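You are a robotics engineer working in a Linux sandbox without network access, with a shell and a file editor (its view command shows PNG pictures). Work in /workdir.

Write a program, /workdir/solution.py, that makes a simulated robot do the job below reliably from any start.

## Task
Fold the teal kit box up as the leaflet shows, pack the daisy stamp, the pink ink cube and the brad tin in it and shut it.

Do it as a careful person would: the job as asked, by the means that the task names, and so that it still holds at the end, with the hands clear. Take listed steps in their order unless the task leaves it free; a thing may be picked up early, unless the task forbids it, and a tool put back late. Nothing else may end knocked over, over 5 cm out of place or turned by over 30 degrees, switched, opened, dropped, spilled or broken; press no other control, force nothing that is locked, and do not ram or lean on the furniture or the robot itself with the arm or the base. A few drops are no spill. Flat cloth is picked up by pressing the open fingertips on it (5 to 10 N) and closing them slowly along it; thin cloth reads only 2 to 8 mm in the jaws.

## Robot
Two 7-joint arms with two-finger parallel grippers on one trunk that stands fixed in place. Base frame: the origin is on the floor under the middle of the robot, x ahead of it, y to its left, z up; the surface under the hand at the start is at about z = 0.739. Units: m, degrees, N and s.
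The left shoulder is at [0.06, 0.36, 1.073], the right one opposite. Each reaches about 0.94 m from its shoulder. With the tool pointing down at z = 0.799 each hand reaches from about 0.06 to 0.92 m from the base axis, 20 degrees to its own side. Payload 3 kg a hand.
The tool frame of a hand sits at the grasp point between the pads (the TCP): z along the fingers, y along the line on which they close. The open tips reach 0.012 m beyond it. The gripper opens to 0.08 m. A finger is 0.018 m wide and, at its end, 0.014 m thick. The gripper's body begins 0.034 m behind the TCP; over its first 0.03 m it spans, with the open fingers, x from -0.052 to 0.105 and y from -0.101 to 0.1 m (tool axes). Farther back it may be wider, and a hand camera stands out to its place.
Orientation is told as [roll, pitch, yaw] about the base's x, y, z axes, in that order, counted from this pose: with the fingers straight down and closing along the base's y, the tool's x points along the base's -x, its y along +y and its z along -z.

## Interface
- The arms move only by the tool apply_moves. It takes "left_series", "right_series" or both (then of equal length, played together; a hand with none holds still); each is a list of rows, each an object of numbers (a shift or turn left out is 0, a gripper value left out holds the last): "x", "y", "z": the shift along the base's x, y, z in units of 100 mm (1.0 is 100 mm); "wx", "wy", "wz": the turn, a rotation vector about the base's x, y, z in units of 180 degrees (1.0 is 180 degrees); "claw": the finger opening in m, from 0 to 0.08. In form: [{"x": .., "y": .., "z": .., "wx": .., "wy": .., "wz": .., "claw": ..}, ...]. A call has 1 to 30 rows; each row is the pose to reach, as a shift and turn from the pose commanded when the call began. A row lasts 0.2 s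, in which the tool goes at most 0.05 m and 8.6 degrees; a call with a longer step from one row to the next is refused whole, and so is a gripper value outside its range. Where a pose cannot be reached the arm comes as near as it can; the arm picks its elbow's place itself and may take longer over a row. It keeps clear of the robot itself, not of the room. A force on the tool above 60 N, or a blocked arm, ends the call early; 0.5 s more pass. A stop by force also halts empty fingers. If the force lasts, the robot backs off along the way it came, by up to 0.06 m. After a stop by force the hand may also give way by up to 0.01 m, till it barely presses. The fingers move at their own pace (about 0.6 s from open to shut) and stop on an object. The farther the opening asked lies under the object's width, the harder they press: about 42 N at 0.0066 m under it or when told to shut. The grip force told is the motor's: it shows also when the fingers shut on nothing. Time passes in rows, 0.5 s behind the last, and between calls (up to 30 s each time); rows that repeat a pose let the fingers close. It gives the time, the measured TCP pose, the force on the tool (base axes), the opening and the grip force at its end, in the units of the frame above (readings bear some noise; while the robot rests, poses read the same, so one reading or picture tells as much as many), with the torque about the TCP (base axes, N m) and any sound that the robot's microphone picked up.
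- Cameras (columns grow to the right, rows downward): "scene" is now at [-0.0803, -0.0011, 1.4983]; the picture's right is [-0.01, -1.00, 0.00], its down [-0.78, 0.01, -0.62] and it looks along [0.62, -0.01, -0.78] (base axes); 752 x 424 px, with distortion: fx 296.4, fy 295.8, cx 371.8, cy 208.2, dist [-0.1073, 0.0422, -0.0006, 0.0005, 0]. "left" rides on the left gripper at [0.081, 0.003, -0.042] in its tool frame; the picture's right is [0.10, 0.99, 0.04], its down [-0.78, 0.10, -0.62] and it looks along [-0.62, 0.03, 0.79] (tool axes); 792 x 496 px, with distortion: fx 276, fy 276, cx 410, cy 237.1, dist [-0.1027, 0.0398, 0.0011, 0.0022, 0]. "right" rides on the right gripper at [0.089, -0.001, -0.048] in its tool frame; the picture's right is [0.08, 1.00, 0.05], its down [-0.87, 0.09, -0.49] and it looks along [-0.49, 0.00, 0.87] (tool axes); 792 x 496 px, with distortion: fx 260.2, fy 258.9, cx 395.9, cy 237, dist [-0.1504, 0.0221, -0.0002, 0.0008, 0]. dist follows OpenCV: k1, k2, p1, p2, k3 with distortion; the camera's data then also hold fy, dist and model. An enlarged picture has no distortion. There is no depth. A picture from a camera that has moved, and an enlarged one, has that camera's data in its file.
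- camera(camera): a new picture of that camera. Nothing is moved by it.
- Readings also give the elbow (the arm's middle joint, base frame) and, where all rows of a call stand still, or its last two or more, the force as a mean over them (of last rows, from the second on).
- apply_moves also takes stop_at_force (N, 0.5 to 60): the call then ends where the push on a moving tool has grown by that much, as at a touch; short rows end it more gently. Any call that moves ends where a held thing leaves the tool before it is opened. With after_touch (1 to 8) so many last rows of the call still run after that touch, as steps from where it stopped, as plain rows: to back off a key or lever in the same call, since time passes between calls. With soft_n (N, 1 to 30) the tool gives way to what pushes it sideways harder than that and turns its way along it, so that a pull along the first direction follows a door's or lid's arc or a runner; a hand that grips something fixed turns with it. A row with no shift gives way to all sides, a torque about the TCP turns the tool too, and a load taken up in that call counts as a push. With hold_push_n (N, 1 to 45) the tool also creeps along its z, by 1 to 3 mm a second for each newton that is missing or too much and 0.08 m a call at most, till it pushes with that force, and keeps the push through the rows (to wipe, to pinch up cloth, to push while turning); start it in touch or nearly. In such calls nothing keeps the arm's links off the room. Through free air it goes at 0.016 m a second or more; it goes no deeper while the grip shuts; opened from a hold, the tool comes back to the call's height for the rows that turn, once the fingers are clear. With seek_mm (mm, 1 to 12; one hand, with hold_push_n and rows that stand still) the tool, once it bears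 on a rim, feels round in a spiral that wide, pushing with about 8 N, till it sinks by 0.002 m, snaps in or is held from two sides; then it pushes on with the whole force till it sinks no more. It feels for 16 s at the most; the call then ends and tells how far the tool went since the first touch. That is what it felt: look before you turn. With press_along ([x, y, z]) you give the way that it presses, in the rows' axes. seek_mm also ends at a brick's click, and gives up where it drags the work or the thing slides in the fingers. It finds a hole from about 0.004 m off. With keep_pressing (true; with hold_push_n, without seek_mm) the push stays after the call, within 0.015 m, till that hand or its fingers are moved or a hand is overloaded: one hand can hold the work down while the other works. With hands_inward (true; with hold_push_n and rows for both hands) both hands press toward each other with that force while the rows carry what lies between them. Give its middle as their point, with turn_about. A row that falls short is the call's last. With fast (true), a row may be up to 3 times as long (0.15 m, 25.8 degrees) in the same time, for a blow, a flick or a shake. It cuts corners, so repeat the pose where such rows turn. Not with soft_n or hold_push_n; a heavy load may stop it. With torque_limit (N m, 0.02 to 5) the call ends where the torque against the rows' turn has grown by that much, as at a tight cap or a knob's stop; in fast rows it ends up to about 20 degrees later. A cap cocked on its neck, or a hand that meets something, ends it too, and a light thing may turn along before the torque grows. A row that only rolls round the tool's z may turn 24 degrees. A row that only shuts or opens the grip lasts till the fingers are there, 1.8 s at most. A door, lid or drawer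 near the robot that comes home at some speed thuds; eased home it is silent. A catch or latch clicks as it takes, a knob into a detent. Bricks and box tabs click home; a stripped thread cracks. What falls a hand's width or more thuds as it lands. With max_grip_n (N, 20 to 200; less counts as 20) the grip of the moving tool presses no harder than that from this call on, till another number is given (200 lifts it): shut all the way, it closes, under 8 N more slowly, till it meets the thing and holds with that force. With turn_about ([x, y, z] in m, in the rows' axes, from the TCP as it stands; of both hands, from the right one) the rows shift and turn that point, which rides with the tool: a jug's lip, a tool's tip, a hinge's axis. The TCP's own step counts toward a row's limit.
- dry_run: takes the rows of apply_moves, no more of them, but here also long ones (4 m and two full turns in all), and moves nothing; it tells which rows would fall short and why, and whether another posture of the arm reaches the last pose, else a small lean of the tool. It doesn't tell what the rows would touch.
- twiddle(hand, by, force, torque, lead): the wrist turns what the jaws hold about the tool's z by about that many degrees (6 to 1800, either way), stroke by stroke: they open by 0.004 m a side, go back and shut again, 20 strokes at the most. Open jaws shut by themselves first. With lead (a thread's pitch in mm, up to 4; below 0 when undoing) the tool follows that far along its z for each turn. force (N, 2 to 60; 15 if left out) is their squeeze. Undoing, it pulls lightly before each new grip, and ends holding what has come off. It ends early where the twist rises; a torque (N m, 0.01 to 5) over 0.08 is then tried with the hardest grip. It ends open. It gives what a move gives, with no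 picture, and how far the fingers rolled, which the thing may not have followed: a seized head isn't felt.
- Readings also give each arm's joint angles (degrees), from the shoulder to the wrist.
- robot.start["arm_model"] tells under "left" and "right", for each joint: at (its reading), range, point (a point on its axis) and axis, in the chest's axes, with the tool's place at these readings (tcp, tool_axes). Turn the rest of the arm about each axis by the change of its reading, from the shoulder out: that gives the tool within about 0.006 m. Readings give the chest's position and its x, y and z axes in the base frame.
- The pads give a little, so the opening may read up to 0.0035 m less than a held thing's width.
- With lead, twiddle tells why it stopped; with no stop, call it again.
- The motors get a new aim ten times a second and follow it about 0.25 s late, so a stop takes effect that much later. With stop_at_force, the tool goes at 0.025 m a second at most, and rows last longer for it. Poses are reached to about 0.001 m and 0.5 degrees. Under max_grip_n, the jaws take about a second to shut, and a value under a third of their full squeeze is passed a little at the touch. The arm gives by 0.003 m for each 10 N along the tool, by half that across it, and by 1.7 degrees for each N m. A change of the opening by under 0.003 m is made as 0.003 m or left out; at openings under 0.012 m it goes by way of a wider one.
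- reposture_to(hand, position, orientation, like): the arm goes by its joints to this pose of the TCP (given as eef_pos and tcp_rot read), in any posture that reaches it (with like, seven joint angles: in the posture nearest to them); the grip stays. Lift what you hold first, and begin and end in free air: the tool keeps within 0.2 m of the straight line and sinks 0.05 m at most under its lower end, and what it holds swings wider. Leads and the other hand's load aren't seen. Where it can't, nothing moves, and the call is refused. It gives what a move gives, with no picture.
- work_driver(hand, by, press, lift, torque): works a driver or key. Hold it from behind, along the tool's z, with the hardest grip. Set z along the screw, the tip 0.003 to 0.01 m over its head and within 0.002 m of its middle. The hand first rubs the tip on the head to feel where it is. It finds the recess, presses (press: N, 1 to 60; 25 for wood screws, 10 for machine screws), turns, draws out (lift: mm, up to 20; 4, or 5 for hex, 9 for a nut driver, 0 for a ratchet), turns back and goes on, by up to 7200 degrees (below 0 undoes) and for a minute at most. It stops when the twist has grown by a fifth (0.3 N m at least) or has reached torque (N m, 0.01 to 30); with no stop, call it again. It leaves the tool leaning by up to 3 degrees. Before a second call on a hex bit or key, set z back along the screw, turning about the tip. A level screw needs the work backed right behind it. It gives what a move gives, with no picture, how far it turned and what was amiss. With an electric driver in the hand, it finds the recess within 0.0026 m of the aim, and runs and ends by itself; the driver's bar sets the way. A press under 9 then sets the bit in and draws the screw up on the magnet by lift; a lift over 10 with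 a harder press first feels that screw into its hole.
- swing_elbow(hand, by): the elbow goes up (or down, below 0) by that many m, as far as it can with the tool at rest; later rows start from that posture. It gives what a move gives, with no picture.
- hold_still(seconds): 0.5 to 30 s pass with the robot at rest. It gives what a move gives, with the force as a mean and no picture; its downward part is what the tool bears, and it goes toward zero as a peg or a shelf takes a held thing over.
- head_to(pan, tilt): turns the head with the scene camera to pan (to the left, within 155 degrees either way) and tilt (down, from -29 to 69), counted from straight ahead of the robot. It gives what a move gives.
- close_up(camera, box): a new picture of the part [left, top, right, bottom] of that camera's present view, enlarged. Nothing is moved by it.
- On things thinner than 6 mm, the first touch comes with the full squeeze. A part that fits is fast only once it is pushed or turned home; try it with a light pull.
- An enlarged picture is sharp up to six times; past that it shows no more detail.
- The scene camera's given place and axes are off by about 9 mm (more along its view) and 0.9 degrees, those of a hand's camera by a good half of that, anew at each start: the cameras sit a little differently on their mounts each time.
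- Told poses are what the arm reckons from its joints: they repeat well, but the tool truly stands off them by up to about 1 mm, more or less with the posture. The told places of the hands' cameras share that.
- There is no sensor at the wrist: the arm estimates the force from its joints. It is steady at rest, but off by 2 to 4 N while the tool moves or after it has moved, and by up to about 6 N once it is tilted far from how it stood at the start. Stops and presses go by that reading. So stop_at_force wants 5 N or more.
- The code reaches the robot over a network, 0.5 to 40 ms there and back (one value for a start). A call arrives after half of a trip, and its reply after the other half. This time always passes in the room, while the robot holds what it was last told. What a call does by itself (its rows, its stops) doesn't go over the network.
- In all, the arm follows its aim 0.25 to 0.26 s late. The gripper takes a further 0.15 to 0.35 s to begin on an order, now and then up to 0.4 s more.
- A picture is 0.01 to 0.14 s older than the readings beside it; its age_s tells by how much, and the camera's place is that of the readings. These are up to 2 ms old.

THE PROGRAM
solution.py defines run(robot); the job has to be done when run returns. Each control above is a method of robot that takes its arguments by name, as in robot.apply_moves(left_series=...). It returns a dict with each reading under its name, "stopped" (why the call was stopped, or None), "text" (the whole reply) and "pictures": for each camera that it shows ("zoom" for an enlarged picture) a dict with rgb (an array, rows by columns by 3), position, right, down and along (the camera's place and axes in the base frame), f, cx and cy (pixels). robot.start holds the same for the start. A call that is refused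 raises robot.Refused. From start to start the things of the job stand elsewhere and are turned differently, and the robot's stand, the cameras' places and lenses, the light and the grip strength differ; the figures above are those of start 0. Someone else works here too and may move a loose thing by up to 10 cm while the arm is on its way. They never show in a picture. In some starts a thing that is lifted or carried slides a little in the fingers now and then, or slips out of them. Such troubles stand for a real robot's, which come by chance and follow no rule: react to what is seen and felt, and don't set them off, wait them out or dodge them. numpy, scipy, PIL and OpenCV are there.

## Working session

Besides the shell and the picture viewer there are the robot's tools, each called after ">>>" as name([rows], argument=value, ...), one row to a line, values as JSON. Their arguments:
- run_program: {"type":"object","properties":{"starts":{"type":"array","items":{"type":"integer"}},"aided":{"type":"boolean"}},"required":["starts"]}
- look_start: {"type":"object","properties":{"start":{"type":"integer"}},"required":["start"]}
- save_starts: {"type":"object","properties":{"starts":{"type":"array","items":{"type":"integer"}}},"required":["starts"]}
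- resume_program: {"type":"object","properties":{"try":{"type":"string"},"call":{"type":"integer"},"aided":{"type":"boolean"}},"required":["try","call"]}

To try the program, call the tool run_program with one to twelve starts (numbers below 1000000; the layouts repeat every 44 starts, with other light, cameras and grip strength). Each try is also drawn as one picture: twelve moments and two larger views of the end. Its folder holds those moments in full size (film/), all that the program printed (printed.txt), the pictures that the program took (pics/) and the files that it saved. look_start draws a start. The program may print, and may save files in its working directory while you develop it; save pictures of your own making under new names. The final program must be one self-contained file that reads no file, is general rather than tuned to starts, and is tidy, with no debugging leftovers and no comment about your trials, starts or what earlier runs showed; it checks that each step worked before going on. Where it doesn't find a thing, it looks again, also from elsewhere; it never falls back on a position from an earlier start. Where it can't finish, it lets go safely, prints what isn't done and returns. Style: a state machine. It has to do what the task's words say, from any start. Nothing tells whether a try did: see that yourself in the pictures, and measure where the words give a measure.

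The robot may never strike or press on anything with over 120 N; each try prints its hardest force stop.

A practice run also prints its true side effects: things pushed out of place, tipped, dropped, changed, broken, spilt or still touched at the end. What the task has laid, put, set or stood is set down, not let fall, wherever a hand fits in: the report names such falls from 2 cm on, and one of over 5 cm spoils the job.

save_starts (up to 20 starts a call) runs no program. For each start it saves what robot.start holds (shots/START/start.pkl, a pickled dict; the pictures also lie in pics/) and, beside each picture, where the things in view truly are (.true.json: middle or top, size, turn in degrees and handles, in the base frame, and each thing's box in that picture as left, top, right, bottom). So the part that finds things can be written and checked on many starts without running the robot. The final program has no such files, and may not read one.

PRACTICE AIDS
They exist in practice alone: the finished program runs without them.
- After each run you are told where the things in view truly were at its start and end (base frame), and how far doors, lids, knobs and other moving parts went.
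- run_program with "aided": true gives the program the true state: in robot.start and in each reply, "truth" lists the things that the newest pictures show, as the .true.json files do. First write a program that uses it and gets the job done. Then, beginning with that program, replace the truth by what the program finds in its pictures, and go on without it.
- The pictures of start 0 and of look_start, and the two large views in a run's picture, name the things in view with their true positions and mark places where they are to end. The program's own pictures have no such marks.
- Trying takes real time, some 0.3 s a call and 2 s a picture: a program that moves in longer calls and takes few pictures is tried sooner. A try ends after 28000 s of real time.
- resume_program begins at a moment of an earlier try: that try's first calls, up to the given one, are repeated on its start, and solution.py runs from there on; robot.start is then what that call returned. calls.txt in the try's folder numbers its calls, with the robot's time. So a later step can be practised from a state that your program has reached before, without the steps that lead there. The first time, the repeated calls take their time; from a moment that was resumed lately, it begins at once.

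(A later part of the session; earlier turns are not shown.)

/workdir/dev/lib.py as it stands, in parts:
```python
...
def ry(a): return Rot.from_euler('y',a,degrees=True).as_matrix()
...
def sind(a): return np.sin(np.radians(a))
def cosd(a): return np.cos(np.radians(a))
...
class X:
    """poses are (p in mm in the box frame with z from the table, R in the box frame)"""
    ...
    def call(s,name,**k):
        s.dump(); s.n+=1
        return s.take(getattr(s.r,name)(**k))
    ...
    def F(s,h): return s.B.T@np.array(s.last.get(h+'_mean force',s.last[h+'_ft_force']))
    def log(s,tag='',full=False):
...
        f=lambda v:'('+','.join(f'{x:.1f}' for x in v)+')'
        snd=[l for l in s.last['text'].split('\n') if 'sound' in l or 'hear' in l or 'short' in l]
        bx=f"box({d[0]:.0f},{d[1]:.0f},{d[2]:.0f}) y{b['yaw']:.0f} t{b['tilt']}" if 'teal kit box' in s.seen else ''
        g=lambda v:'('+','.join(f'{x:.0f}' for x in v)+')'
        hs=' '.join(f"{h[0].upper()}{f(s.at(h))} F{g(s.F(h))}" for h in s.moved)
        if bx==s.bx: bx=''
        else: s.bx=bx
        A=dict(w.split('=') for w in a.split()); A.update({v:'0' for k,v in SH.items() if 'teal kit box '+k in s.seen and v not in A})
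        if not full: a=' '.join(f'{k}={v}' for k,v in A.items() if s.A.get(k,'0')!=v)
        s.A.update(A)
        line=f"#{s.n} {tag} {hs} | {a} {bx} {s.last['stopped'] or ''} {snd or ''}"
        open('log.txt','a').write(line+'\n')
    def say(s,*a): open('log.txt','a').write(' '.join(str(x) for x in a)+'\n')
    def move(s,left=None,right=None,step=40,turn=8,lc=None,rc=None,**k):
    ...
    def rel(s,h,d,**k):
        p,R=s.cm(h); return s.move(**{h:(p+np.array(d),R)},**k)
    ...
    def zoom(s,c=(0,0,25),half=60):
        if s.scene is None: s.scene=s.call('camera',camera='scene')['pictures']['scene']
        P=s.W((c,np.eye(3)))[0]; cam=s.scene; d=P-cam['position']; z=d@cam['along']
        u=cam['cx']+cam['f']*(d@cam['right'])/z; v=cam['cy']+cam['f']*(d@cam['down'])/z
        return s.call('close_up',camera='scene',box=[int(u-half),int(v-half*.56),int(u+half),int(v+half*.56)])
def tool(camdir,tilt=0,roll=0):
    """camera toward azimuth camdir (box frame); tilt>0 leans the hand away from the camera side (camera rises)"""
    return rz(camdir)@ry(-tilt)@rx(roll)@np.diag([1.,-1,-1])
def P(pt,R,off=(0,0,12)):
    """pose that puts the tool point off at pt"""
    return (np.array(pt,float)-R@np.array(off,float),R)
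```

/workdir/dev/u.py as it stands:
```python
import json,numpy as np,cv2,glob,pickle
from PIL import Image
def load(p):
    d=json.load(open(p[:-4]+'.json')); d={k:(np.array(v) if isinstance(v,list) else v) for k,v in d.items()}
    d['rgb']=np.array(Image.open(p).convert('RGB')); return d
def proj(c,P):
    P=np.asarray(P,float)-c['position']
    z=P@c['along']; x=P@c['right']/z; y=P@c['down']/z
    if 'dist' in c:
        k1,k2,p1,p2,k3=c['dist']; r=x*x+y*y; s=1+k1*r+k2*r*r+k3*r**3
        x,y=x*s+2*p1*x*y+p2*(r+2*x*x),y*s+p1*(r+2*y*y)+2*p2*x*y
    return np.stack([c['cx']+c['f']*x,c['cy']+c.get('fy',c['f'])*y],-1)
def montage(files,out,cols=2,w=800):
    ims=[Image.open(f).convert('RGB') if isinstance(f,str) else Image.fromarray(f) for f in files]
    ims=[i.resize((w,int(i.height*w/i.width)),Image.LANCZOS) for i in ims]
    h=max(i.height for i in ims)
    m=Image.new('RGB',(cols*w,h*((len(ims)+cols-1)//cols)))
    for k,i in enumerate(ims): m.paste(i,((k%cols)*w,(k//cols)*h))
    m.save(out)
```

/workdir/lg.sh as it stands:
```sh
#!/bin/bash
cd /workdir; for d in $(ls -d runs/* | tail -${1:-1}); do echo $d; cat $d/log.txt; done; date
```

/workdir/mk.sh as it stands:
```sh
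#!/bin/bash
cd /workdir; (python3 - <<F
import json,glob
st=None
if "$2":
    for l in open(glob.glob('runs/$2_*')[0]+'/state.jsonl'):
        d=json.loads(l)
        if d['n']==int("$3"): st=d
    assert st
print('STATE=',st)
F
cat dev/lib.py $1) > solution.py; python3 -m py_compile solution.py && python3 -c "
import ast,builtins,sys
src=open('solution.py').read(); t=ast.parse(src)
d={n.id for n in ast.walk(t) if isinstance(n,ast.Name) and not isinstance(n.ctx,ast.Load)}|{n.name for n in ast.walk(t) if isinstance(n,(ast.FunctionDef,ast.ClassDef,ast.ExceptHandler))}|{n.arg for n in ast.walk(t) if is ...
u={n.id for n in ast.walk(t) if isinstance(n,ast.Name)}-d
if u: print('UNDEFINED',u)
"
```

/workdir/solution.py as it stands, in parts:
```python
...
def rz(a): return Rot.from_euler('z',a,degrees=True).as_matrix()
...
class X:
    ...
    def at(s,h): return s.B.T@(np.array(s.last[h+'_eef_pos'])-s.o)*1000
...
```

```bash
cd /workdir
d=runs/013_start17; ls $d/film $d/pics; tail -9 $d/calls.txt; python3 -c "
import sys; sys.path.insert(0,'dev')
from u import *
montage(sorted(glob.glob('$d/pics/*zoom.png'))[-2:]+sorted(glob.glob('$d/film/*.png'))[-2:],'/tmp/a.png',2,700)"
```

```text
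runs/013_start17/film:
00_40s.png
01_47s.png
02_67s.png
03_87s.png
04_93s.png
05_160s.png
06_191s.png
07_257s.png
08_288s.png
09_319s.png
10_362s.png
11_366s.png

runs/013_start17/pics:
081_scene.json
081_scene.png
082_zoom.json
082_zoom.png
085_zoom.json
085_zoom.png
55 356.8 s apply_moves
56 357.7 s apply_moves
57 358.8 s apply_moves
58 361.9 s apply_moves
59 361.9 s camera
60 361.9 s close_up
61 364.9 s apply_moves
62 365.8 s apply_moves
63 365.8 s close_up
```

View /tmp/a.png

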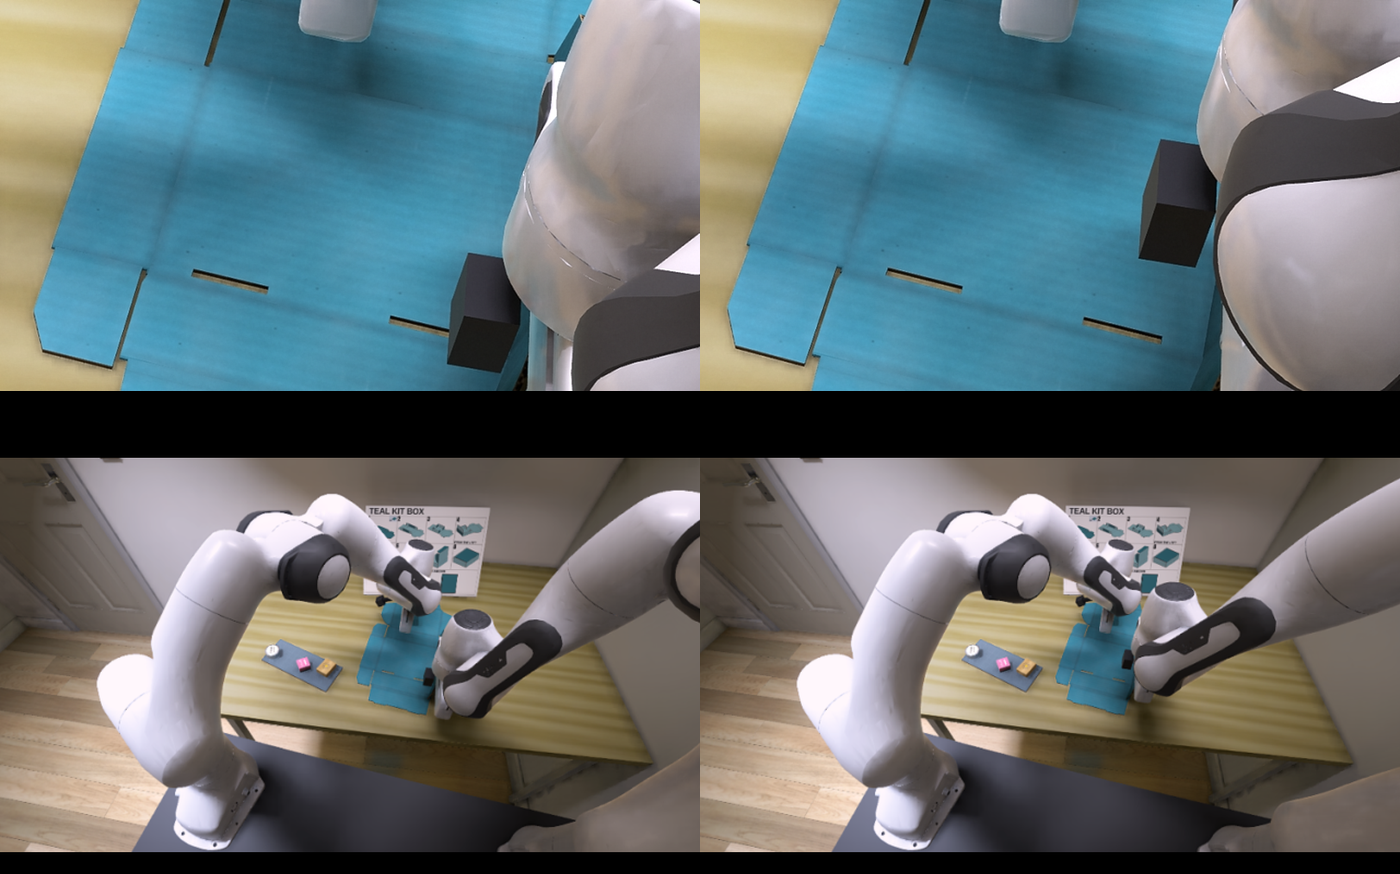

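```bash
cd /workdir; sed -i 's/for h in s.moved)/for h in (s.cmd if full else s.moved))/' dev/lib.py; sed -i "s/{s.last\['stopped'\] or ''}/{(s.last['stopped'] or '')[:90]}/" dev/lib.py; cat > dev/e6.py <<'E'
def run(robot):
    x=X(robot)
    def pose(sg,d,z,tilt):
        R=ry(sg*tilt)@tool(-90)
        k=-1 if sg*(R@[0,1,0])[0]>0 else 1
        return P((sg*d,0,z),R,(0,k*14,12))
    def ap(a,r): return pose(1,86.5+r*cosd(a)+1.2*sind(a),r*sind(a)-1.2*cosd(a)+1.5,np.interp(a,[0,30,70,120,170],[0,5,28,38,44]))
    def fold(a,t):
        x.move(right=[ap(b,40) for b in np.linspace(65,a,12)],step=6)
        x.call('hold_still',seconds=t)
        x.move(right=[ap(b,40) for b in np.linspace(a,55,12)],step=6); x.log('rel')
    fold(132,5)
    x.move(right=pose(1,140,60,10))
    x.rel('left',(0,0,70))
    RL=tool(180); RR=tool(0)
    x.move(left=P((-40,170,70),RL),right=P((125,-105,70),RR))
    x.move(left=P((-40,170,8),RL),right=P((125,-105,22),RR)); x.move(left=P((-40,170,-1),RL),step=3); x.log('hold',True)
    for d in range(106,60,-4):
        r=x.move(right=P((d,-105,22),RR),step=4); x.log(f'ear{d}',True); x.say(x.last['left_torque'],x.last['right_torque'])
        if np.linalg.norm(x.F('right'))>8: break
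    x.call('camera',camera='right')
E
./mk.sh dev/e6.py 011 30
```

```text
(no output)
```

>>> resume_program(try="011_start17", call=30, aided=true)

```text
start 17: the program ran to its end; ended at 68 s after 20 calls; force stops 0; side effects: kit box lid is still touched; kit box right front ear is still touched; picture: runs/014_start17/film.png
truly, at the start (base frame, m): teal kit box middle [0.505, -0.032, 0.751], turned -88.0 degrees; daisy stamp middle [0.418, 0.217, 0.765], turned -20.0 degrees; teal kit box inside top [0.507, -0.032, 0.752], turned -88.0 degrees; pink ink cube middle [0.412, 0.287, 0.766], turned 36.0 degrees; brad tin middle [0.438, 0.399, 0.765], turned 20.0 degrees; teal kit box front wall middle [0.409, -0.036, 0.751], turned to -0.0 degrees (shut 90.0, open 0.0); teal kit box wall top middle [0.381, -0.038, 0.751], turned to -0.0 degrees (shut 90.0, open 0.0); teal kit box inner wall middle [0.354, -0.039, 0.751], turned to -0.0 degrees (shut 90.0, open 0.0); teal kit box right front ear middle [0.412, -0.147, 0.751], turned to -0.0 degrees (shut 90.0, open 0.0); teal kit box left front ear middle [0.403, 0.074, 0.751], turned to -0.0 degrees (shut 90.0, open 0.0); teal kit box right side middle [0.51, -0.144, 0.751], turned to 0.0 degrees (shut 90.0, open 0.0); teal kit box left side middle [0.5, 0.079, 0.751], turned to -0.0 degrees (shut 90.0, open 0.0); kit goods board middle [0.423, 0.299, 0.752], turned 165.0 degrees; teal kit box back wall middle [0.601, -0.028, 0.751], turned to -0.0 degrees (shut 90.0, open 0.0); teal kit box right back ear middle [0.605, -0.139, 0.751], turned to 0.0 degrees (shut 90.0, open 0.0); teal kit box left back ear middle [0.596, 0.082, 0.751], turned to 0.0 degrees (shut 90.0, open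 0.0)
truly, at the end (base frame, m): teal kit box middle [0.509, -0.025, 0.752], turned -90.0 degrees; daisy stamp middle [0.418, 0.217, 0.765], turned -20.0 degrees; teal kit box inside top [0.51, -0.025, 0.754], turned -90.0 degrees; pink ink cube middle [0.412, 0.287, 0.766], turned 36.0 degrees; brad tin middle [0.438, 0.399, 0.765], turned 20.0 degrees; teal kit box right front ear middle [0.415, -0.094, 0.775], turned to 25.9 degrees (shut 90.0, open 0.0); teal kit box lid middle [0.696, -0.025, 0.751], turned to 0.0 degrees (shut 90.0, open 0.0); teal kit box left lid wing middle [0.699, 0.075, 0.751], turned to 0.1 degrees (shut 90.0, open 0.0); teal kit box back wall middle [0.605, -0.025, 0.751], turned to 1.1 degrees (shut 90.0, open 0.0); teal kit box front wall middle [0.412, -0.025, 0.752], turned to -4.3 degrees (shut 90.0, open 0.0); teal kit box wall top middle [0.385, -0.025, 0.751], turned to 2.4 degrees (shut 90.0, open 0.0); teal kit box inner wall middle [0.357, -0.025, 0.751], turned to 0.8 degrees (shut 90.0, open 0.0); teal kit box left back ear middle [0.605, 0.086, 0.751], turned to 1.1 degrees (shut 90.0, open 0.0); teal kit box right side middle [0.509, -0.106, 0.776], turned to 102.1 degrees (shut 90.0, open 0.0); teal kit box lid flap middle [0.782, -0.026, 0.751], turned to 0.0 degrees (shut 90.0, open 0.0); teal kit box right back ear middle [0.605, -0.107, 0.774], turned to 0.0 degrees (shut 90.0, open 0.0)
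truly, parts that move: teal kit box front wall turns from 90 (shut) to 0 (open) degrees: -0 at the start, -4.3 to -0 on the way, -4.3 at the end; teal kit box wall top turns from 90 (shut) to 0 (open) degrees: -0 at the start, -0 to 2.4 on the way, 2.4 at the end; teal kit box inner wall turns from 90 (shut) to 0 (open) degrees: -0 at the start, -0 to 0.8 on the way, 0.8 at the end; teal kit box right front ear turns from 90 (shut) to 0 (open) degrees: -0 at the start, -0 to 25.9 on the way, 25.9 at the end; teal kit box left front ear turns from 90 (shut) to 0 (open) degrees: -0 at the start, -0 to -0 on the way, 0 at the end; teal kit box right side turns from 90 (shut) to 0 (open) degrees: 0 at the start, 0 to 130.4 on the way, 102.1 at the end; teal kit box left side turns from 90 (shut) to 0 (open) degrees: -0 at the start, -0 to -0 on the way, 0 at the end; teal kit box back wall turns from 90 (shut) to 0 (open) degrees: -0 at the start, -0 to 1.1 on the way, 1.1 at the end
```

```bash
cd /workdir; ./lg.sh
```

```text
runs/014_start17
#33 rel R(128.4,0.6,40.1) F(1,0,-0) | RS=76 box(0,3,1) y-88 t0  
#38 hold L(-38.4,169.8,14.9) F(-1,-6,23) R(124.6,-104.6,34.5) F(0,-2,-2) | RS=75 box(1,4,1) y-88 t0  
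#39 ear106 L(-38.4,169.8,14.9) F(-0,-5,23) R(106.4,-104.7,34.1) F(3,0,0) | RS=79 RFE=4   
[0.24, 0.06, 0.03] [0.24, 0.09, 0.01]
#40 ear102 L(-38.4,169.8,14.9) F(-1,-5,22) R(102.1,-104.8,33.7) F(1,0,-1) | RS=84 RFE=5   
[0.24, 0.07, 0.05] [0.17, 0.05, 0.04]
#41 ear98 L(-38.4,169.8,14.9) F(-1,-5,23) R(98.3,-104.9,34.2) F(1,-1,0) | RS=88 RFE=6   
[0.24, 0.07, 0.03] [0.14, -0.06, 0.07]
#42 ear94 L(-38.4,169.8,14.9) F(-1,-6,23) R(94.7,-104.6,34.5) F(1,0,0) | RS=92 RFE=7   
[0.24, 0.06, 0.05] [0.11, 0.02, 0.04]
#43 ear90 L(-38.4,169.8,14.9) F(-1,-5,23) R(89.9,-105.0,34.2) F(0,1,-0) | RS=95 RFE=13   
[0.24, 0.06, 0.04] [-0.14, 0.04, -0.02]
#44 ear86 L(-38.3,169.9,14.9) F(-1,-5,23) R(86.2,-104.9,34.3) F(3,1,2) | RS=96 RFE=18   
[0.25, 0.06, -0.03] [0.06, 0.08, 0.03]
#45 ear82 L(-38.3,170.1,14.9) F(-1,-4,23) R(82.7,-104.4,34.1) F(5,0,1) | RS=98 RFE=22 box(0,4,1) y-88 t0  
[0.23, 0.11, -0.1] [0.17, 0.12, -0.02]
#46 ear78 L(-38.3,170.2,14.9) F(-1,-4,23) R(78.9,-104.4,34.5) F(4,2,0) | RS=99 RFE=25 FW=-2 box(-1,4,2) y-88 t1  
[0.27, 0.11, -0.26] [0.09, 0.16, -0.02]
#47 ear74 L(-38.4,170.8,14.7) F(-1,-3,22) R(75.8,-104.4,34.4) F(6,-0,4) | RS=100 RFE=26 FW=-3 box(-2,4,2) y-89 t1  
[0.23, 0.11, -0.43] [0.1, 0.08, 0.01]
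#48 ear70 L(-38.9,171.1,15.0) F(-2,-1,22) R(71.5,-105.0,34.8) F(6,-2,3) | RS=101 RFE=26 FW=-4 WT=2 box(-5,4,2) y-89 t1  
[0.24, 0.22, -0.6] [0.13, -0.07, 0.04]
#49 ear66 L(-39.5,171.7,14.7) F(-2,-0,22) R(67.6,-105.4,34.9) F(7,-2,4) | RS=102 RFE=26 FW=-4 WT=2 box(-7,4,2) y-90 t1  
[0.28, 0.23, -0.56] [0.16, 0.16, -0.04]
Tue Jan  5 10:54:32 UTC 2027
```

```bash
cd /workdir
cat > dev/mock.py <<'E'
"""offline stand-in: follows rows by IK, reports clearances and joint margins"""
import sys,pickle,json,glob,os,runpy,numpy as np
from scipy.spatial.transform import Rotation as Rot
R0=np.diag([-1.,1,-1])
def rod(a,t):
    K=np.array([[0,-a[2],a[1]],[a[2],0,-a[0]],[-a[1],a[0],0]]); return np.eye(3)+np.sin(t)*K+(1-np.cos(t))*K@K
class Arm:
    def __init__(s,m,chest):
        s.at=np.radians(m['at']); s.rng=np.radians(m['range']); s.pt=np.array(m['point'])+chest; s.ax=np.array(m['axis']); s.ax/=np.linalg.norm(s.ax,axis=1)[:,None]
        s.tcp=np.array(m['tcp'])+chest; s.R=Rot.from_matrix(np.array(m['tool_axes']).T).as_matrix()
    def fk(s,q):
        R=np.eye(3);t=np.zeros(3);P=[];A=[]
        for i in range(7):
            P.append(R@s.pt[i]+t);A.append(R@s.ax[i]); Q=rod(s.ax[i],q[i]-s.at[i]); t=t+R@(s.pt[i]-Q@s.pt[i]); R=R@Q
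        return R@s.tcp+t,R@s.R,np.array(P),np.array(A)
    def ik(s,q,p,R,n=12):
        q=q.copy(); mid=s.rng.mean(1); half=(s.rng[:,1]-s.rng[:,0])/2
        for i in range(n):
            p1,R1,P,A=s.fk(q); e=np.r_[p-p1,.3*Rot.from_matrix(R@R1.T).as_rotvec()]
            J=np.r_[np.cross(A,p1-P).T,.3*A.T]; Ji=J.T@np.linalg.inv(J@J.T+1e-4*np.eye(6))
            u=(q-mid)/half; g=-.3*u**7; g[2]-=.02*q[2]
            d=Ji@e+((np.eye(7)-Ji@J)@g if i<n-4 else 0); q=np.clip(q+d*min(1,.4/np.abs(d).max()),s.rng[:,0],s.rng[:,1])
        return q,np.linalg.norm(e)*1000
def boxes(g):
    g=g*500
    return {'body':((0,0,-64),(19,101,30)),'cam':((92,0,-54),(15,14,17)),'blk':((-41,0,-56),(11,21,19)),'brk':((55,0,-78),(27,5,14)),
      'f1':((0,g+7,3),(8.75,7,9)),'f2':((0,-g-7,3),(8.75,7,9)),'g1':((0,g+13,-24),(10.5,13,10)),'g2':((0,-g-13,-24),(10.5,13,10))}
def bpts(c,h):
    ax=[np.linspace(-v,v,int(v/5)+2) for v in h]; G=np.stack(np.meshgrid(*ax),-1).reshape(-1,3)
    return G[(np.abs(np.abs(G)-h)<1e-6).sum(1)>=2]+c
def shape(arm,q,g):
    p,R,P,A=arm.fk(q); p=p*1000;P=P*1000; S=[]
    for n,(c,h) in boxes(g).items(): S.append((n,bpts(np.array(c),np.array(h))@R.T+p,0))
    seg=lambda a,b:np.linspace(a,b,10)
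    S+=[('l7',seg(p-R[:,2]*125,p-R[:,2]*250),47),('l6',seg(P[5],p-R[:,2]*207),52),('fore',seg(P[5],P[5]-(P[5]-P[3])@A[4]*A[4]),58),('up',seg(P[1],P[3]),70)]
    a5=A[5]*arm.side
    S.append(('l5',seg(P[5]+a5*80,P[5]+a5*70-.4*((P[5]-P[3])@A[4])*A[4]),45))
    return S,p,R,g
def clear(a,b):
    best=(1e9,'')
    for (S,_,_,_),(T,p,R,g),fl in ((a,b,0),(b,a,1)):
        for n,pts,r in S:
            L=(pts-p)@R
            for m,(c,h) in boxes(g).items():
                d=np.abs(L-c)-h; d=(np.linalg.norm(np.maximum(d,0),axis=1)+np.minimum(d.max(1),0)).min()-r
                best=min(best,(d,f'{m}/{n}' if fl else f'{n}/{m}'))
            if r and not fl:
                for m,qs,r2 in T:
                    if r2: best=min(best,(np.linalg.norm(pts[:,None]-qs,axis=2).min()-r-r2,f'{n}/{m}'))
    return best
class Mock:
    class Refused(Exception): pass
    def __init__(s,st,state=None,verbose=True):
        d=pickle.load(open(f'/workdir/shots/{st}/start.pkl','rb')); s.d=d; s.T={}; s.verbose=verbose; s.rep=[]
        for c in ('scene','left','right'):
            for t in json.load(open(f'/workdir/shots/{st}/pics/000_{c}.true.json'))['things']: s.T[t['name']]=t
        s.arm={h:Arm(d['arm_model'][h],np.array(d['chest position'])) for h in ('left','right')}
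        s.arm['left'].side=-1; s.arm['right'].side=1
        s.q={h:s.arm[h].at.copy() for h in s.arm}; s.g={h:.08 for h in s.arm}; s.n=0; s.t=0
        s.cmd={h:s.arm[h].fk(s.q[h])[:2] for h in s.arm}
        if state:
            s.n=state['n']; s.q={h:np.radians(v) for h,v in state['q'].items()}; s.cmd={h:(np.array(p),np.array(R)) for h,(p,R) in state['cmd'].items()}
        s.z=s.T['teal kit box']['centre'][2]*1000-1.5
        s.start={**d,**s.read(),'pictures':d['pictures']}
    def read(s):
        r={'stopped':None,'text':'','clock':s.t,'truth':list(s.T.values()),'pictures':{}}
        for h in s.arm:
            p,R=s.cmd[h]
            r.update({h+'_eef_pos':p.tolist(),h+'_tcp_rot':Rot.from_matrix(R@R0).as_euler('xyz',degrees=True).tolist(),h+'_ft_force':[0,0,0],h+'_torque':[0,0,0],h+'_finger_gap':s.g[h],h+'_grip_force':0,h+'_joint angles':np.degrees(s.q[h]).tolist()})
        return r
    def play(s,rows):
        s.n+=1; best=(1e9,''); low=(1e9,''); mar=(1e9,''); err=0
        for row in rows:
            for h,(p,R,g) in row.items():
                s.q[h],e=s.arm[h].ik(s.q[h],p,R); err=max(err,e); s.cmd[h]=(p,R); s.g[h]=s.g[h] if g is None else g
                m=np.degrees(np.minimum(s.q[h]-s.arm[h].rng[:,0],s.arm[h].rng[:,1]-s.q[h])); mar=min(mar,(m.min(),f'{h[0]}J{m.argmin()+1}'))
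            sh={h:shape(s.arm[h],s.q[h],s.g[h]) for h in s.arm}
            best=min(best,clear(sh['left'],sh['right']))
            for h in sh:
                for n,pts,r in sh[h][0]:
                    if n not in('f1','f2'): low=min(low,(pts[:,2].min()-r-s.z,h[0]+n))
        s.t+=.2*len(rows)+.5
        s.rep.append((s.n,best,low,mar,err))
        if s.verbose and (best[0]<20 or low[0]<10 or mar[0]<8 or err>1): print(f'#{s.n} clear {best[0]:.0f} {best[1]} low {low[0]:.0f} {low[1]} joint {mar[0]:.0f} {mar[1]} err {err:.0f}',[f'{f.name}:{f.lineno}' for f in __import__('traceback').extract_stack() if 'solution' in f.filename][1:-2])
        return s.read()
    def apply_moves(s,left_series=None,right_series=None,**k):
        ser={h:v for h,v in (('left',left_series),('right',right_series)) if v}; c0=dict(s.cmd)
        return s.play([{h:(c0[h][0]+np.array([v[i].get(a,0) for a in 'xyz'])/10,Rot.from_rotvec(np.pi*np.array([v[i].get('w'+a,0) for a in 'xyz'])).as_matrix()@c0[h][1],v[i].get('claw')) for h,v in ser.items()} for i in range(len(next(iter(ser.values()))))])
    def hold_still(s,seconds): s.n+=1; s.t+=seconds; return s.read()
    def camera(s,camera): s.n+=1; return {'pictures':{camera:s.d['pictures'][camera]},'stopped':None,'text':''}
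    def close_up(s,camera,box): s.n+=1; return {'pictures':{'zoom':s.d['pictures'][camera]},'stopped':None,'text':''}
if __name__=='__main__':
    os.makedirs('/tmp/mock',exist_ok=True); os.chdir('/tmp/mock')
    for f in glob.glob('*'): os.remove(f)
    g=runpy.run_path('/workdir/solution.py'); m=Mock(int(sys.argv[1]),g.get('STATE')); g['run'](m); print('calls',m.n,'time',round(m.t))
E
cat > dev/steps.py <<'E'
HN={1:'right',-1:'left'}
CL={'left':'lc','right':'rc'}
def back_pose(pt,out,tilt,cam):
    """closed fingers; the back of one faces against azimuth out; the hand leans toward out"""
    R=rz(out)@ry(tilt)@rz(-out)@tool(cam)
    k=-1 if (R@[0,1,0])@[cosd(out),sind(out),0]>0 else 1
    return P(pt,R,(0,k*14,12))
def tip_pose(pt,R,toward):
    """centre of the rounded tip corner (r=4) that leads toward the given direction"""
    return P(pt,R,(4.75*np.sign(R[:,0]@toward),0,8))
def reframe(x):
    b=x.T['teal kit box']; d=np.array(x.T['teal kit box right side']['pivot'])-x.T['teal kit box left side']['pivot']
    if 'teal kit box' in x.seen:
        x.o[:2]=b['centre'][:2]
        x.B=rz(np.degrees(np.arctan2(d[1],d[0]))) if {'teal kit box right side','teal kit box left side'}<=x.seen else rz(b['yaw'])
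def lift_side(x,sg):
    h,o=HN[sg],HN[-sg]; out=90-90*sg
    RH=tool(out+180,-6)
    def lp(d,z,t=0): return back_pose((sg*d,0,z),out,t,-90)
    x.move(**{h:lp(143,75),o:P((-sg*12,0,75),RH),CL[h]:0,CL[o]:60})
    x.move(**{h:lp(143,5),o:P((-sg*12,0,8),RH)},step=30)
    x.move(**{h:lp(143,.3),o:P((-sg*12,0,-5),RH)},step=4)
    def ap(a,r): return lp(86.5+r*cosd(a)+1.2*sind(a),r*sind(a)-1.2*cosd(a)+1.5,np.interp(a,[0,20,60],[0,3,20]))
    x.move(**{h:[lp(137,.3),lp(133,.3),lp(130,.3)]+[ap(a,42.5) for a in range(0,61,5)]}); x.log('lifted')
    x.call('hold_still',seconds=1.5)
    x.move(**{h:[ap(50,45),ap(40,48),ap(32,52),ap(30,60)]}); x.log('let go')
    x.move(**{h:lp(145,75),o:P((-sg*12,0,75),RH)})
def crease_sides(x):
    def sp(d,z): return {HN[sg]:tip_pose((sg*d,0,z),tool(90-90*sg,-12),(-sg,0,0)) for sg in (1,-1)}
    def path(L,**k): return x.move(**{h:[sp(*p)[h] for p in L] for h in CL},**k)
    def on(a,r=40): return (86.5+r*cosd(a)+5.5*sind(a),1.5+r*sind(a)-5.5*cosd(a))
    path([(150,75)],lc=50,rc=50)
    path([(146,9)],step=30)
    path([(134,9),(128,13),(122,20),(116,25)]+[on(a) for a in range(70,126,8)]); x.log('up',True)
    r=path([on(a) for a in range(127,144,2)],stop_at_force=8); x.log('over',True)
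    x.call('hold_still',seconds=8); x.log('held',True)
    path([on(a) for a in range(125,60,-12)]+[(125,75)]); x.log('sides',True)
def hold(x,h,pt,R,claw,depth=7,**k):
    x.move(**{h:P((pt[0],pt[1],8),R),CL[h]:claw},step=30,**k)
    x.move(**{h:P((pt[0],pt[1],3-depth),R)},step=4)
def ear(x,h,sx,sy,cam,lean=7):
    T=ry(sx*lean); H=np.array([sx*86.5,sy*68.2,1.5])
    def ep(a,up=0):
        Q=T@rz(sx*sy*a); return (H+Q@[0,sy*30,38+up],Q@tool(cam))
    x.move(**{h:ep(0,45),CL[h]:36})
    x.move(**{h:ep(0)},step=20)
    x.move(**{CL[h]:4.5}); x.log('fork')
    x.move(**{h:[ep(a) for a in np.linspace(0,90,13)[1:]]}); x.log('ear90')
    x.move(**{h:[ep(a) for a in np.linspace(90,138,8)[1:]]}); x.log('ear138'); x.say(x.last[h+'_torque'],x.last[h+'_finger_gap'])
    x.call('hold_still',seconds=6)
    x.move(**{h:[ep(a) for a in np.linspace(138,84,8)[1:]]})
    x.move(**{CL[h]:30})
    x.move(**{h:ep(84,50)}); x.log('ear done',True)
def ears(x):
    x.move(left=P((-120,-100,80),tool(180)),right=P((100,170,80),tool(0)))
    x.move(right=P((20,180,80),tool(0)),rc=80); hold(x,'right',(20,180),tool(0),80)
    ear(x,'left',-1,-1,90)
    ear(x,'left',1,-1,270)
    x.move(right=P((20,180,80),tool(0)),left=P((-20,-135,80),tool(200)))
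    x.move(left=P((0,-150,80),tool(270)),lc=80); reframe(x); hold(x,'left',(0,-150),tool(270),80)
    ear(x,'right',1,1,-90)
    ear(x,'right',-1,1,90)
    x.rel('left',(0,0,80)); x.log('ears',True)
E
cat > dev/m.py <<'E'
def run(robot):
    x=X(robot); reframe(x)
    lift_side(x,1); reframe(x); lift_side(x,-1); reframe(x); crease_sides(x); reframe(x); ears(x)
E
./mk.sh "dev/steps.py dev/m.py"; time python3 dev/mock.py 17
```

```text
#4 clear 7 blk/body low 20 lg2 joint 35 rJ4 err 0 ['lift_side:129']
#6 clear 19 blk/body low 20 lg2 joint 34 rJ4 err 0 ['lift_side:131']
#8 clear 5 body/body low 99 rg2 joint 34 rJ4 err 0 ['lift_side:125']
#11 clear 7 body/blk low 20 rg1 joint 37 lJ4 err 0 ['lift_side:129']
#13 clear 19 body/blk low 20 rg1 joint 36 lJ4 err 0 ['lift_side:131']
#17 clear 18 l5/l5 low 27 lg1 joint 36 rJ4 err 0 ['crease_sides:139', 'path:135']
#18 clear -13 l5/l5 low 48 lg1 joint 39 rJ4 err 0 ['crease_sides:140', 'path:135']
#20 clear 4 l5/l5 low 54 rg2 joint 34 rJ4 err 0 ['crease_sides:142', 'path:135']
#33 clear 11 body/l5 low 22 rg1 joint 33 lJ4 err 0 ['ears:162', 'ear:158']
#34 clear -25 l7/fore low 22 rg1 joint 34 lJ4 err 0 ['ears:163', 'ear:150']
#35 clear -14 l7/fore low 22 rg1 joint 61 lJ2 err 0 ['ears:163', 'ear:151']
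#36 clear 7 l7/fore low 22 rg1 joint 61 lJ2 err 0 ['ears:163', 'ear:152']
#37 clear -24 l7/fore low 22 rg1 joint 61 lJ4 err 0 ['ears:163', 'ear:153']
#38 clear -37 l7/fore low 22 rg1 joint 61 lJ2 err 0 ['ears:163', 'ear:154']
#40 clear -36 l7/fore low 22 rg1 joint 61 lJ2 err 0 ['ears:163', 'ear:156']
#41 clear -22 l7/fore low 22 rg1 joint 62 lJ4 err 0 ['ears:163', 'ear:157']
#42 clear -53 l7/fore low 22 rg1 joint 62 lJ4 err 0 ['ears:163', 'ear:158']
#43 clear -15 l7/l5 low 50 rg1 joint 34 lJ4 err 0 ['ears:164']
#50 clear 20 l7/l5 low 22 lg1 joint 53 rJ4 err 0 ['ears:166', 'ear:153']
#51 clear 10 l7/l5 low 22 lg1 joint 48 rJ4 err 0 ['ears:166', 'ear:154']
#53 clear 9 l7/l5 low 22 lg1 joint 48 rJ4 err 0 ['ears:166', 'ear:156']
#59 clear 12 l7/l5 low 22 lg1 joint 51 rJ2 err 0 ['ears:167', 'ear:153']
#60 clear -5 fore/l5 low 22 lg1 joint 58 rJ2 err 0 ['ears:167', 'ear:154']
#62 clear 1 fore/l5 low 22 lg1 joint 58 rJ2 err 0 ['ears:167', 'ear:156']
#63 clear 9 l7/l5 low 22 lg1 joint 58 rJ2 err 0 ['ears:167', 'ear:157']
#65 clear -17 l7/l5 low 62 lg1 joint 36 lJ4 err 0 ['ears:168', 'rel:91']
calls 65 time 132
real	0m2.649s
user	0m2.728s
sys	0m0.055s
```

```bash
cd /workdir; ls; cat dev/lib.py
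```

```text
__pycache__
dev
lg.sh
mk.sh
pics
runs
shots
solution.py
start0
import numpy as np, json, time
from scipy.spatial.transform import Rotation as Rot
R0=np.diag([-1.,1,-1])
def rz(a): return Rot.from_euler('z',a,degrees=True).as_matrix()
def ry(a): return Rot.from_euler('y',a,degrees=True).as_matrix()
def rx(a): return Rot.from_euler('x',a,degrees=True).as_matrix()
def rpy(o): return Rot.from_euler('xyz',o,degrees=True).as_matrix()@R0
def torpy(R): return Rot.from_matrix(R@R0).as_euler('xyz',degrees=True)
def rv(R): return Rot.from_matrix(R).as_rotvec()
def sind(a): return np.sin(np.radians(a))
def cosd(a): return np.cos(np.radians(a))
SH={'right side':'RS','left side':'LS','right front ear':'RFE','left front ear':'LFE','right back ear':'RBE','left back ear':'LBE','front wall':'FW','wall top':'WT','inner wall':'IW','back wall':'BW','lid':'LID','right lid wing':'RW','left lid wing':'LW','lid flap':'FL'}
class X:
    """poses are (p in mm in the box frame with z from the table, R in the box frame)"""
    def __init__(s,robot,frame=None):
        s.r=robot; s.last=robot.start; s.T={}; s.cmd={}; s.n=0; s.take(robot.start); s.sync('left'); s.sync('right')
        s.A={}; s.bx=''; s.moved=[]
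        s.scene=robot.start.get('pictures',{}).get('scene')
        if STATE:
            s.o=np.array(STATE['o']); s.B=np.array(STATE['B']); s.n=STATE['n']
            if 'cmd' in STATE: s.cmd={h:(np.array(p),np.array(R)) for h,(p,R) in STATE['cmd'].items()}
        elif frame: s.o=np.array(frame[0]); s.B=rz(frame[1])
        else: s.setframe()
    def setframe(s):
        b=s.T['teal kit box']; s.o=np.array(b['centre'])-[0,0,.0015]; s.B=rz(b['yaw'])
    def take(s,r):
        if 'clock' in r: s.last=r
        s.seen=set()
        for t in r.get('truth') or []: s.T[t['name']]=t; s.seen.add(t['name'])
        return r
    def call(s,name,**k):
        s.dump(); s.n+=1
        return s.take(getattr(s.r,name)(**k))
    def dump(s): open('state.jsonl','a').write(json.dumps(dict(n=s.n,o=s.o.tolist(),B=s.B.tolist(),cmd={h:(p.tolist(),R.tolist()) for h,(p,R) in s.cmd.items()},q={h:s.last[h+'_joint angles'] for h in s.cmd}))+'\n')
    def sync(s,h): s.cmd[h]=(np.array(s.last[h+'_eef_pos']),rpy(s.last[h+'_tcp_rot']))
    def W(s,pose): return (s.o+s.B@np.asarray(pose[0],float)/1000, s.B@pose[1])
    def at(s,h): return s.B.T@(np.array(s.last[h+'_eef_pos'])-s.o)*1000
    def cm(s,h): return (s.B.T@(s.cmd[h][0]-s.o)*1000, s.B.T@s.cmd[h][1])
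    def F(s,h): return s.B.T@np.array(s.last.get(h+'_mean force',s.last[h+'_ft_force']))
    def log(s,tag='',full=False):
        a=' '.join(f"{v}={s.T['teal kit box '+k]['now']:.0f}" for k,v in SH.items() if 'teal kit box '+k in s.seen and abs(s.T['teal kit box '+k]['now'])>1.6)
        s.dump(); b=s.T.get('teal kit box',{'centre':s.o}); d=s.B.T@(np.array(b['centre'])-s.o)*1000
        f=lambda v:'('+','.join(f'{x:.1f}' for x in v)+')'
        snd=[l for l in s.last['text'].split('\n') if 'sound' in l or 'hear' in l or 'short' in l]
        bx=f"box({d[0]:.0f},{d[1]:.0f},{d[2]:.0f}) y{b['yaw']:.0f} t{b['tilt']}" if 'teal kit box' in s.seen else ''
        g=lambda v:'('+','.join(f'{x:.0f}' for x in v)+')'
        hs=' '.join(f"{h[0].upper()}{f(s.at(h))} F{g(s.F(h))}" for h in (s.cmd if full else s.moved))
        if bx==s.bx: bx=''
        else: s.bx=bx
        A=dict(w.split('=') for w in a.split()); A.update({v:'0' for k,v in SH.items() if 'teal kit box '+k in s.seen and v not in A})
        if not full: a=' '.join(f'{k}={v}' for k,v in A.items() if s.A.get(k,'0')!=v)
        s.A.update(A)
        line=f"#{s.n} {tag} {hs} | {a} {bx} {(s.last['stopped'] or '')[:90]} {snd or ''}"
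        open('log.txt','a').write(line+'\n')
    def say(s,*a): open('log.txt','a').write(' '.join(str(x) for x in a)+'\n')
    def move(s,left=None,right=None,step=40,turn=8,lc=None,rc=None,**k):
        way={h:([w] if isinstance(w,tuple) else w) for h,w in (('left',left),('right',right)) if w is not None}
        claw={'left':lc,'right':rc}
        for h in claw:
            if claw[h] is not None and h not in way: way[h]=[s.cm(h)]
        s.moved=list(way)
        N=max(len(w) for w in way.values())
        way={h:[s.cmd[h]]+[s.W(p) for p in w+[w[-1]]*(N-len(w))] for h,w in way.items()}
        rows={h:[] for h in way}
        for i in range(N):
            n=1
            for w in way.values():
                n=max(n,int(np.ceil(np.linalg.norm(w[i+1][0]-w[i][0])*1000/step-1e-6)),int(np.ceil(np.degrees(np.linalg.norm(rv(w[i+1][1]@w[i][1].T)))/turn-1e-6)))
            for h,w in way.items():
                v=rv(w[i+1][1]@w[i][1].T)
                for j in range(1,n+1): rows[h].append((w[i][0]+(w[i+1][0]-w[i][0])*j/n,Rot.from_rotvec(v*j/n).as_matrix()@w[i][1]))
        M=len(next(iter(rows.values())))
        for a in range(0,M,30):
            kw={}
            for h in rows:
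                p0,Q=s.cmd[h]; L=[]
                for p,R in rows[h][a:a+30]:
                    d=(p-p0)*10; w=rv(R@Q.T)/np.pi
                    row=dict(zip(('x','y','z','wx','wy','wz'),map(float,[*d,*w])))
                    if claw[h] is not None: row['claw']=claw[h]/1000
                    L.append(row)
                kw[h+'_series']=L
            r=s.call('apply_moves',**kw,**k)
            if r['stopped']:
                for h in rows: s.sync(h)
                return r
            for h in rows: s.cmd[h]=rows[h][a:a+30][-1]
        return r
    def rel(s,h,d,**k):
        p,R=s.cm(h); return s.move(**{h:(p+np.array(d),R)},**k)
    def repo(s,h,pose,like=None):
        p,R=s.W(pose); k={'like':list(map(float,like))} if like is not None else {}
        r=s.call('reposture_to',hand=h,position=p.tolist(),orientation=torpy(R).tolist(),**k); s.cmd[h]=(p,R); return r
    def zoom(s,c=(0,0,25),half=60):
        if s.scene is None: s.scene=s.call('camera',camera='scene')['pictures']['scene']
        P=s.W((c,np.eye(3)))[0]; cam=s.scene; d=P-cam['position']; z=d@cam['along']
        u=cam['cx']+cam['f']*(d@cam['right'])/z; v=cam['cy']+cam['f']*(d@cam['down'])/z
        return s.call('close_up',camera='scene',box=[int(u-half),int(v-half*.56),int(u+half),int(v+half*.56)])
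def tool(camdir,tilt=0,roll=0):
    """camera toward azimuth camdir (box frame); tilt>0 leans the hand away from the camera side (camera rises)"""
    return rz(camdir)@ry(-tilt)@rx(roll)@np.diag([1.,-1,-1])
def P(pt,R,off=(0,0,12)):
    """pose that puts the tool point off at pt"""
    return (np.array(pt,float)-R@np.array(off,float),R)
```

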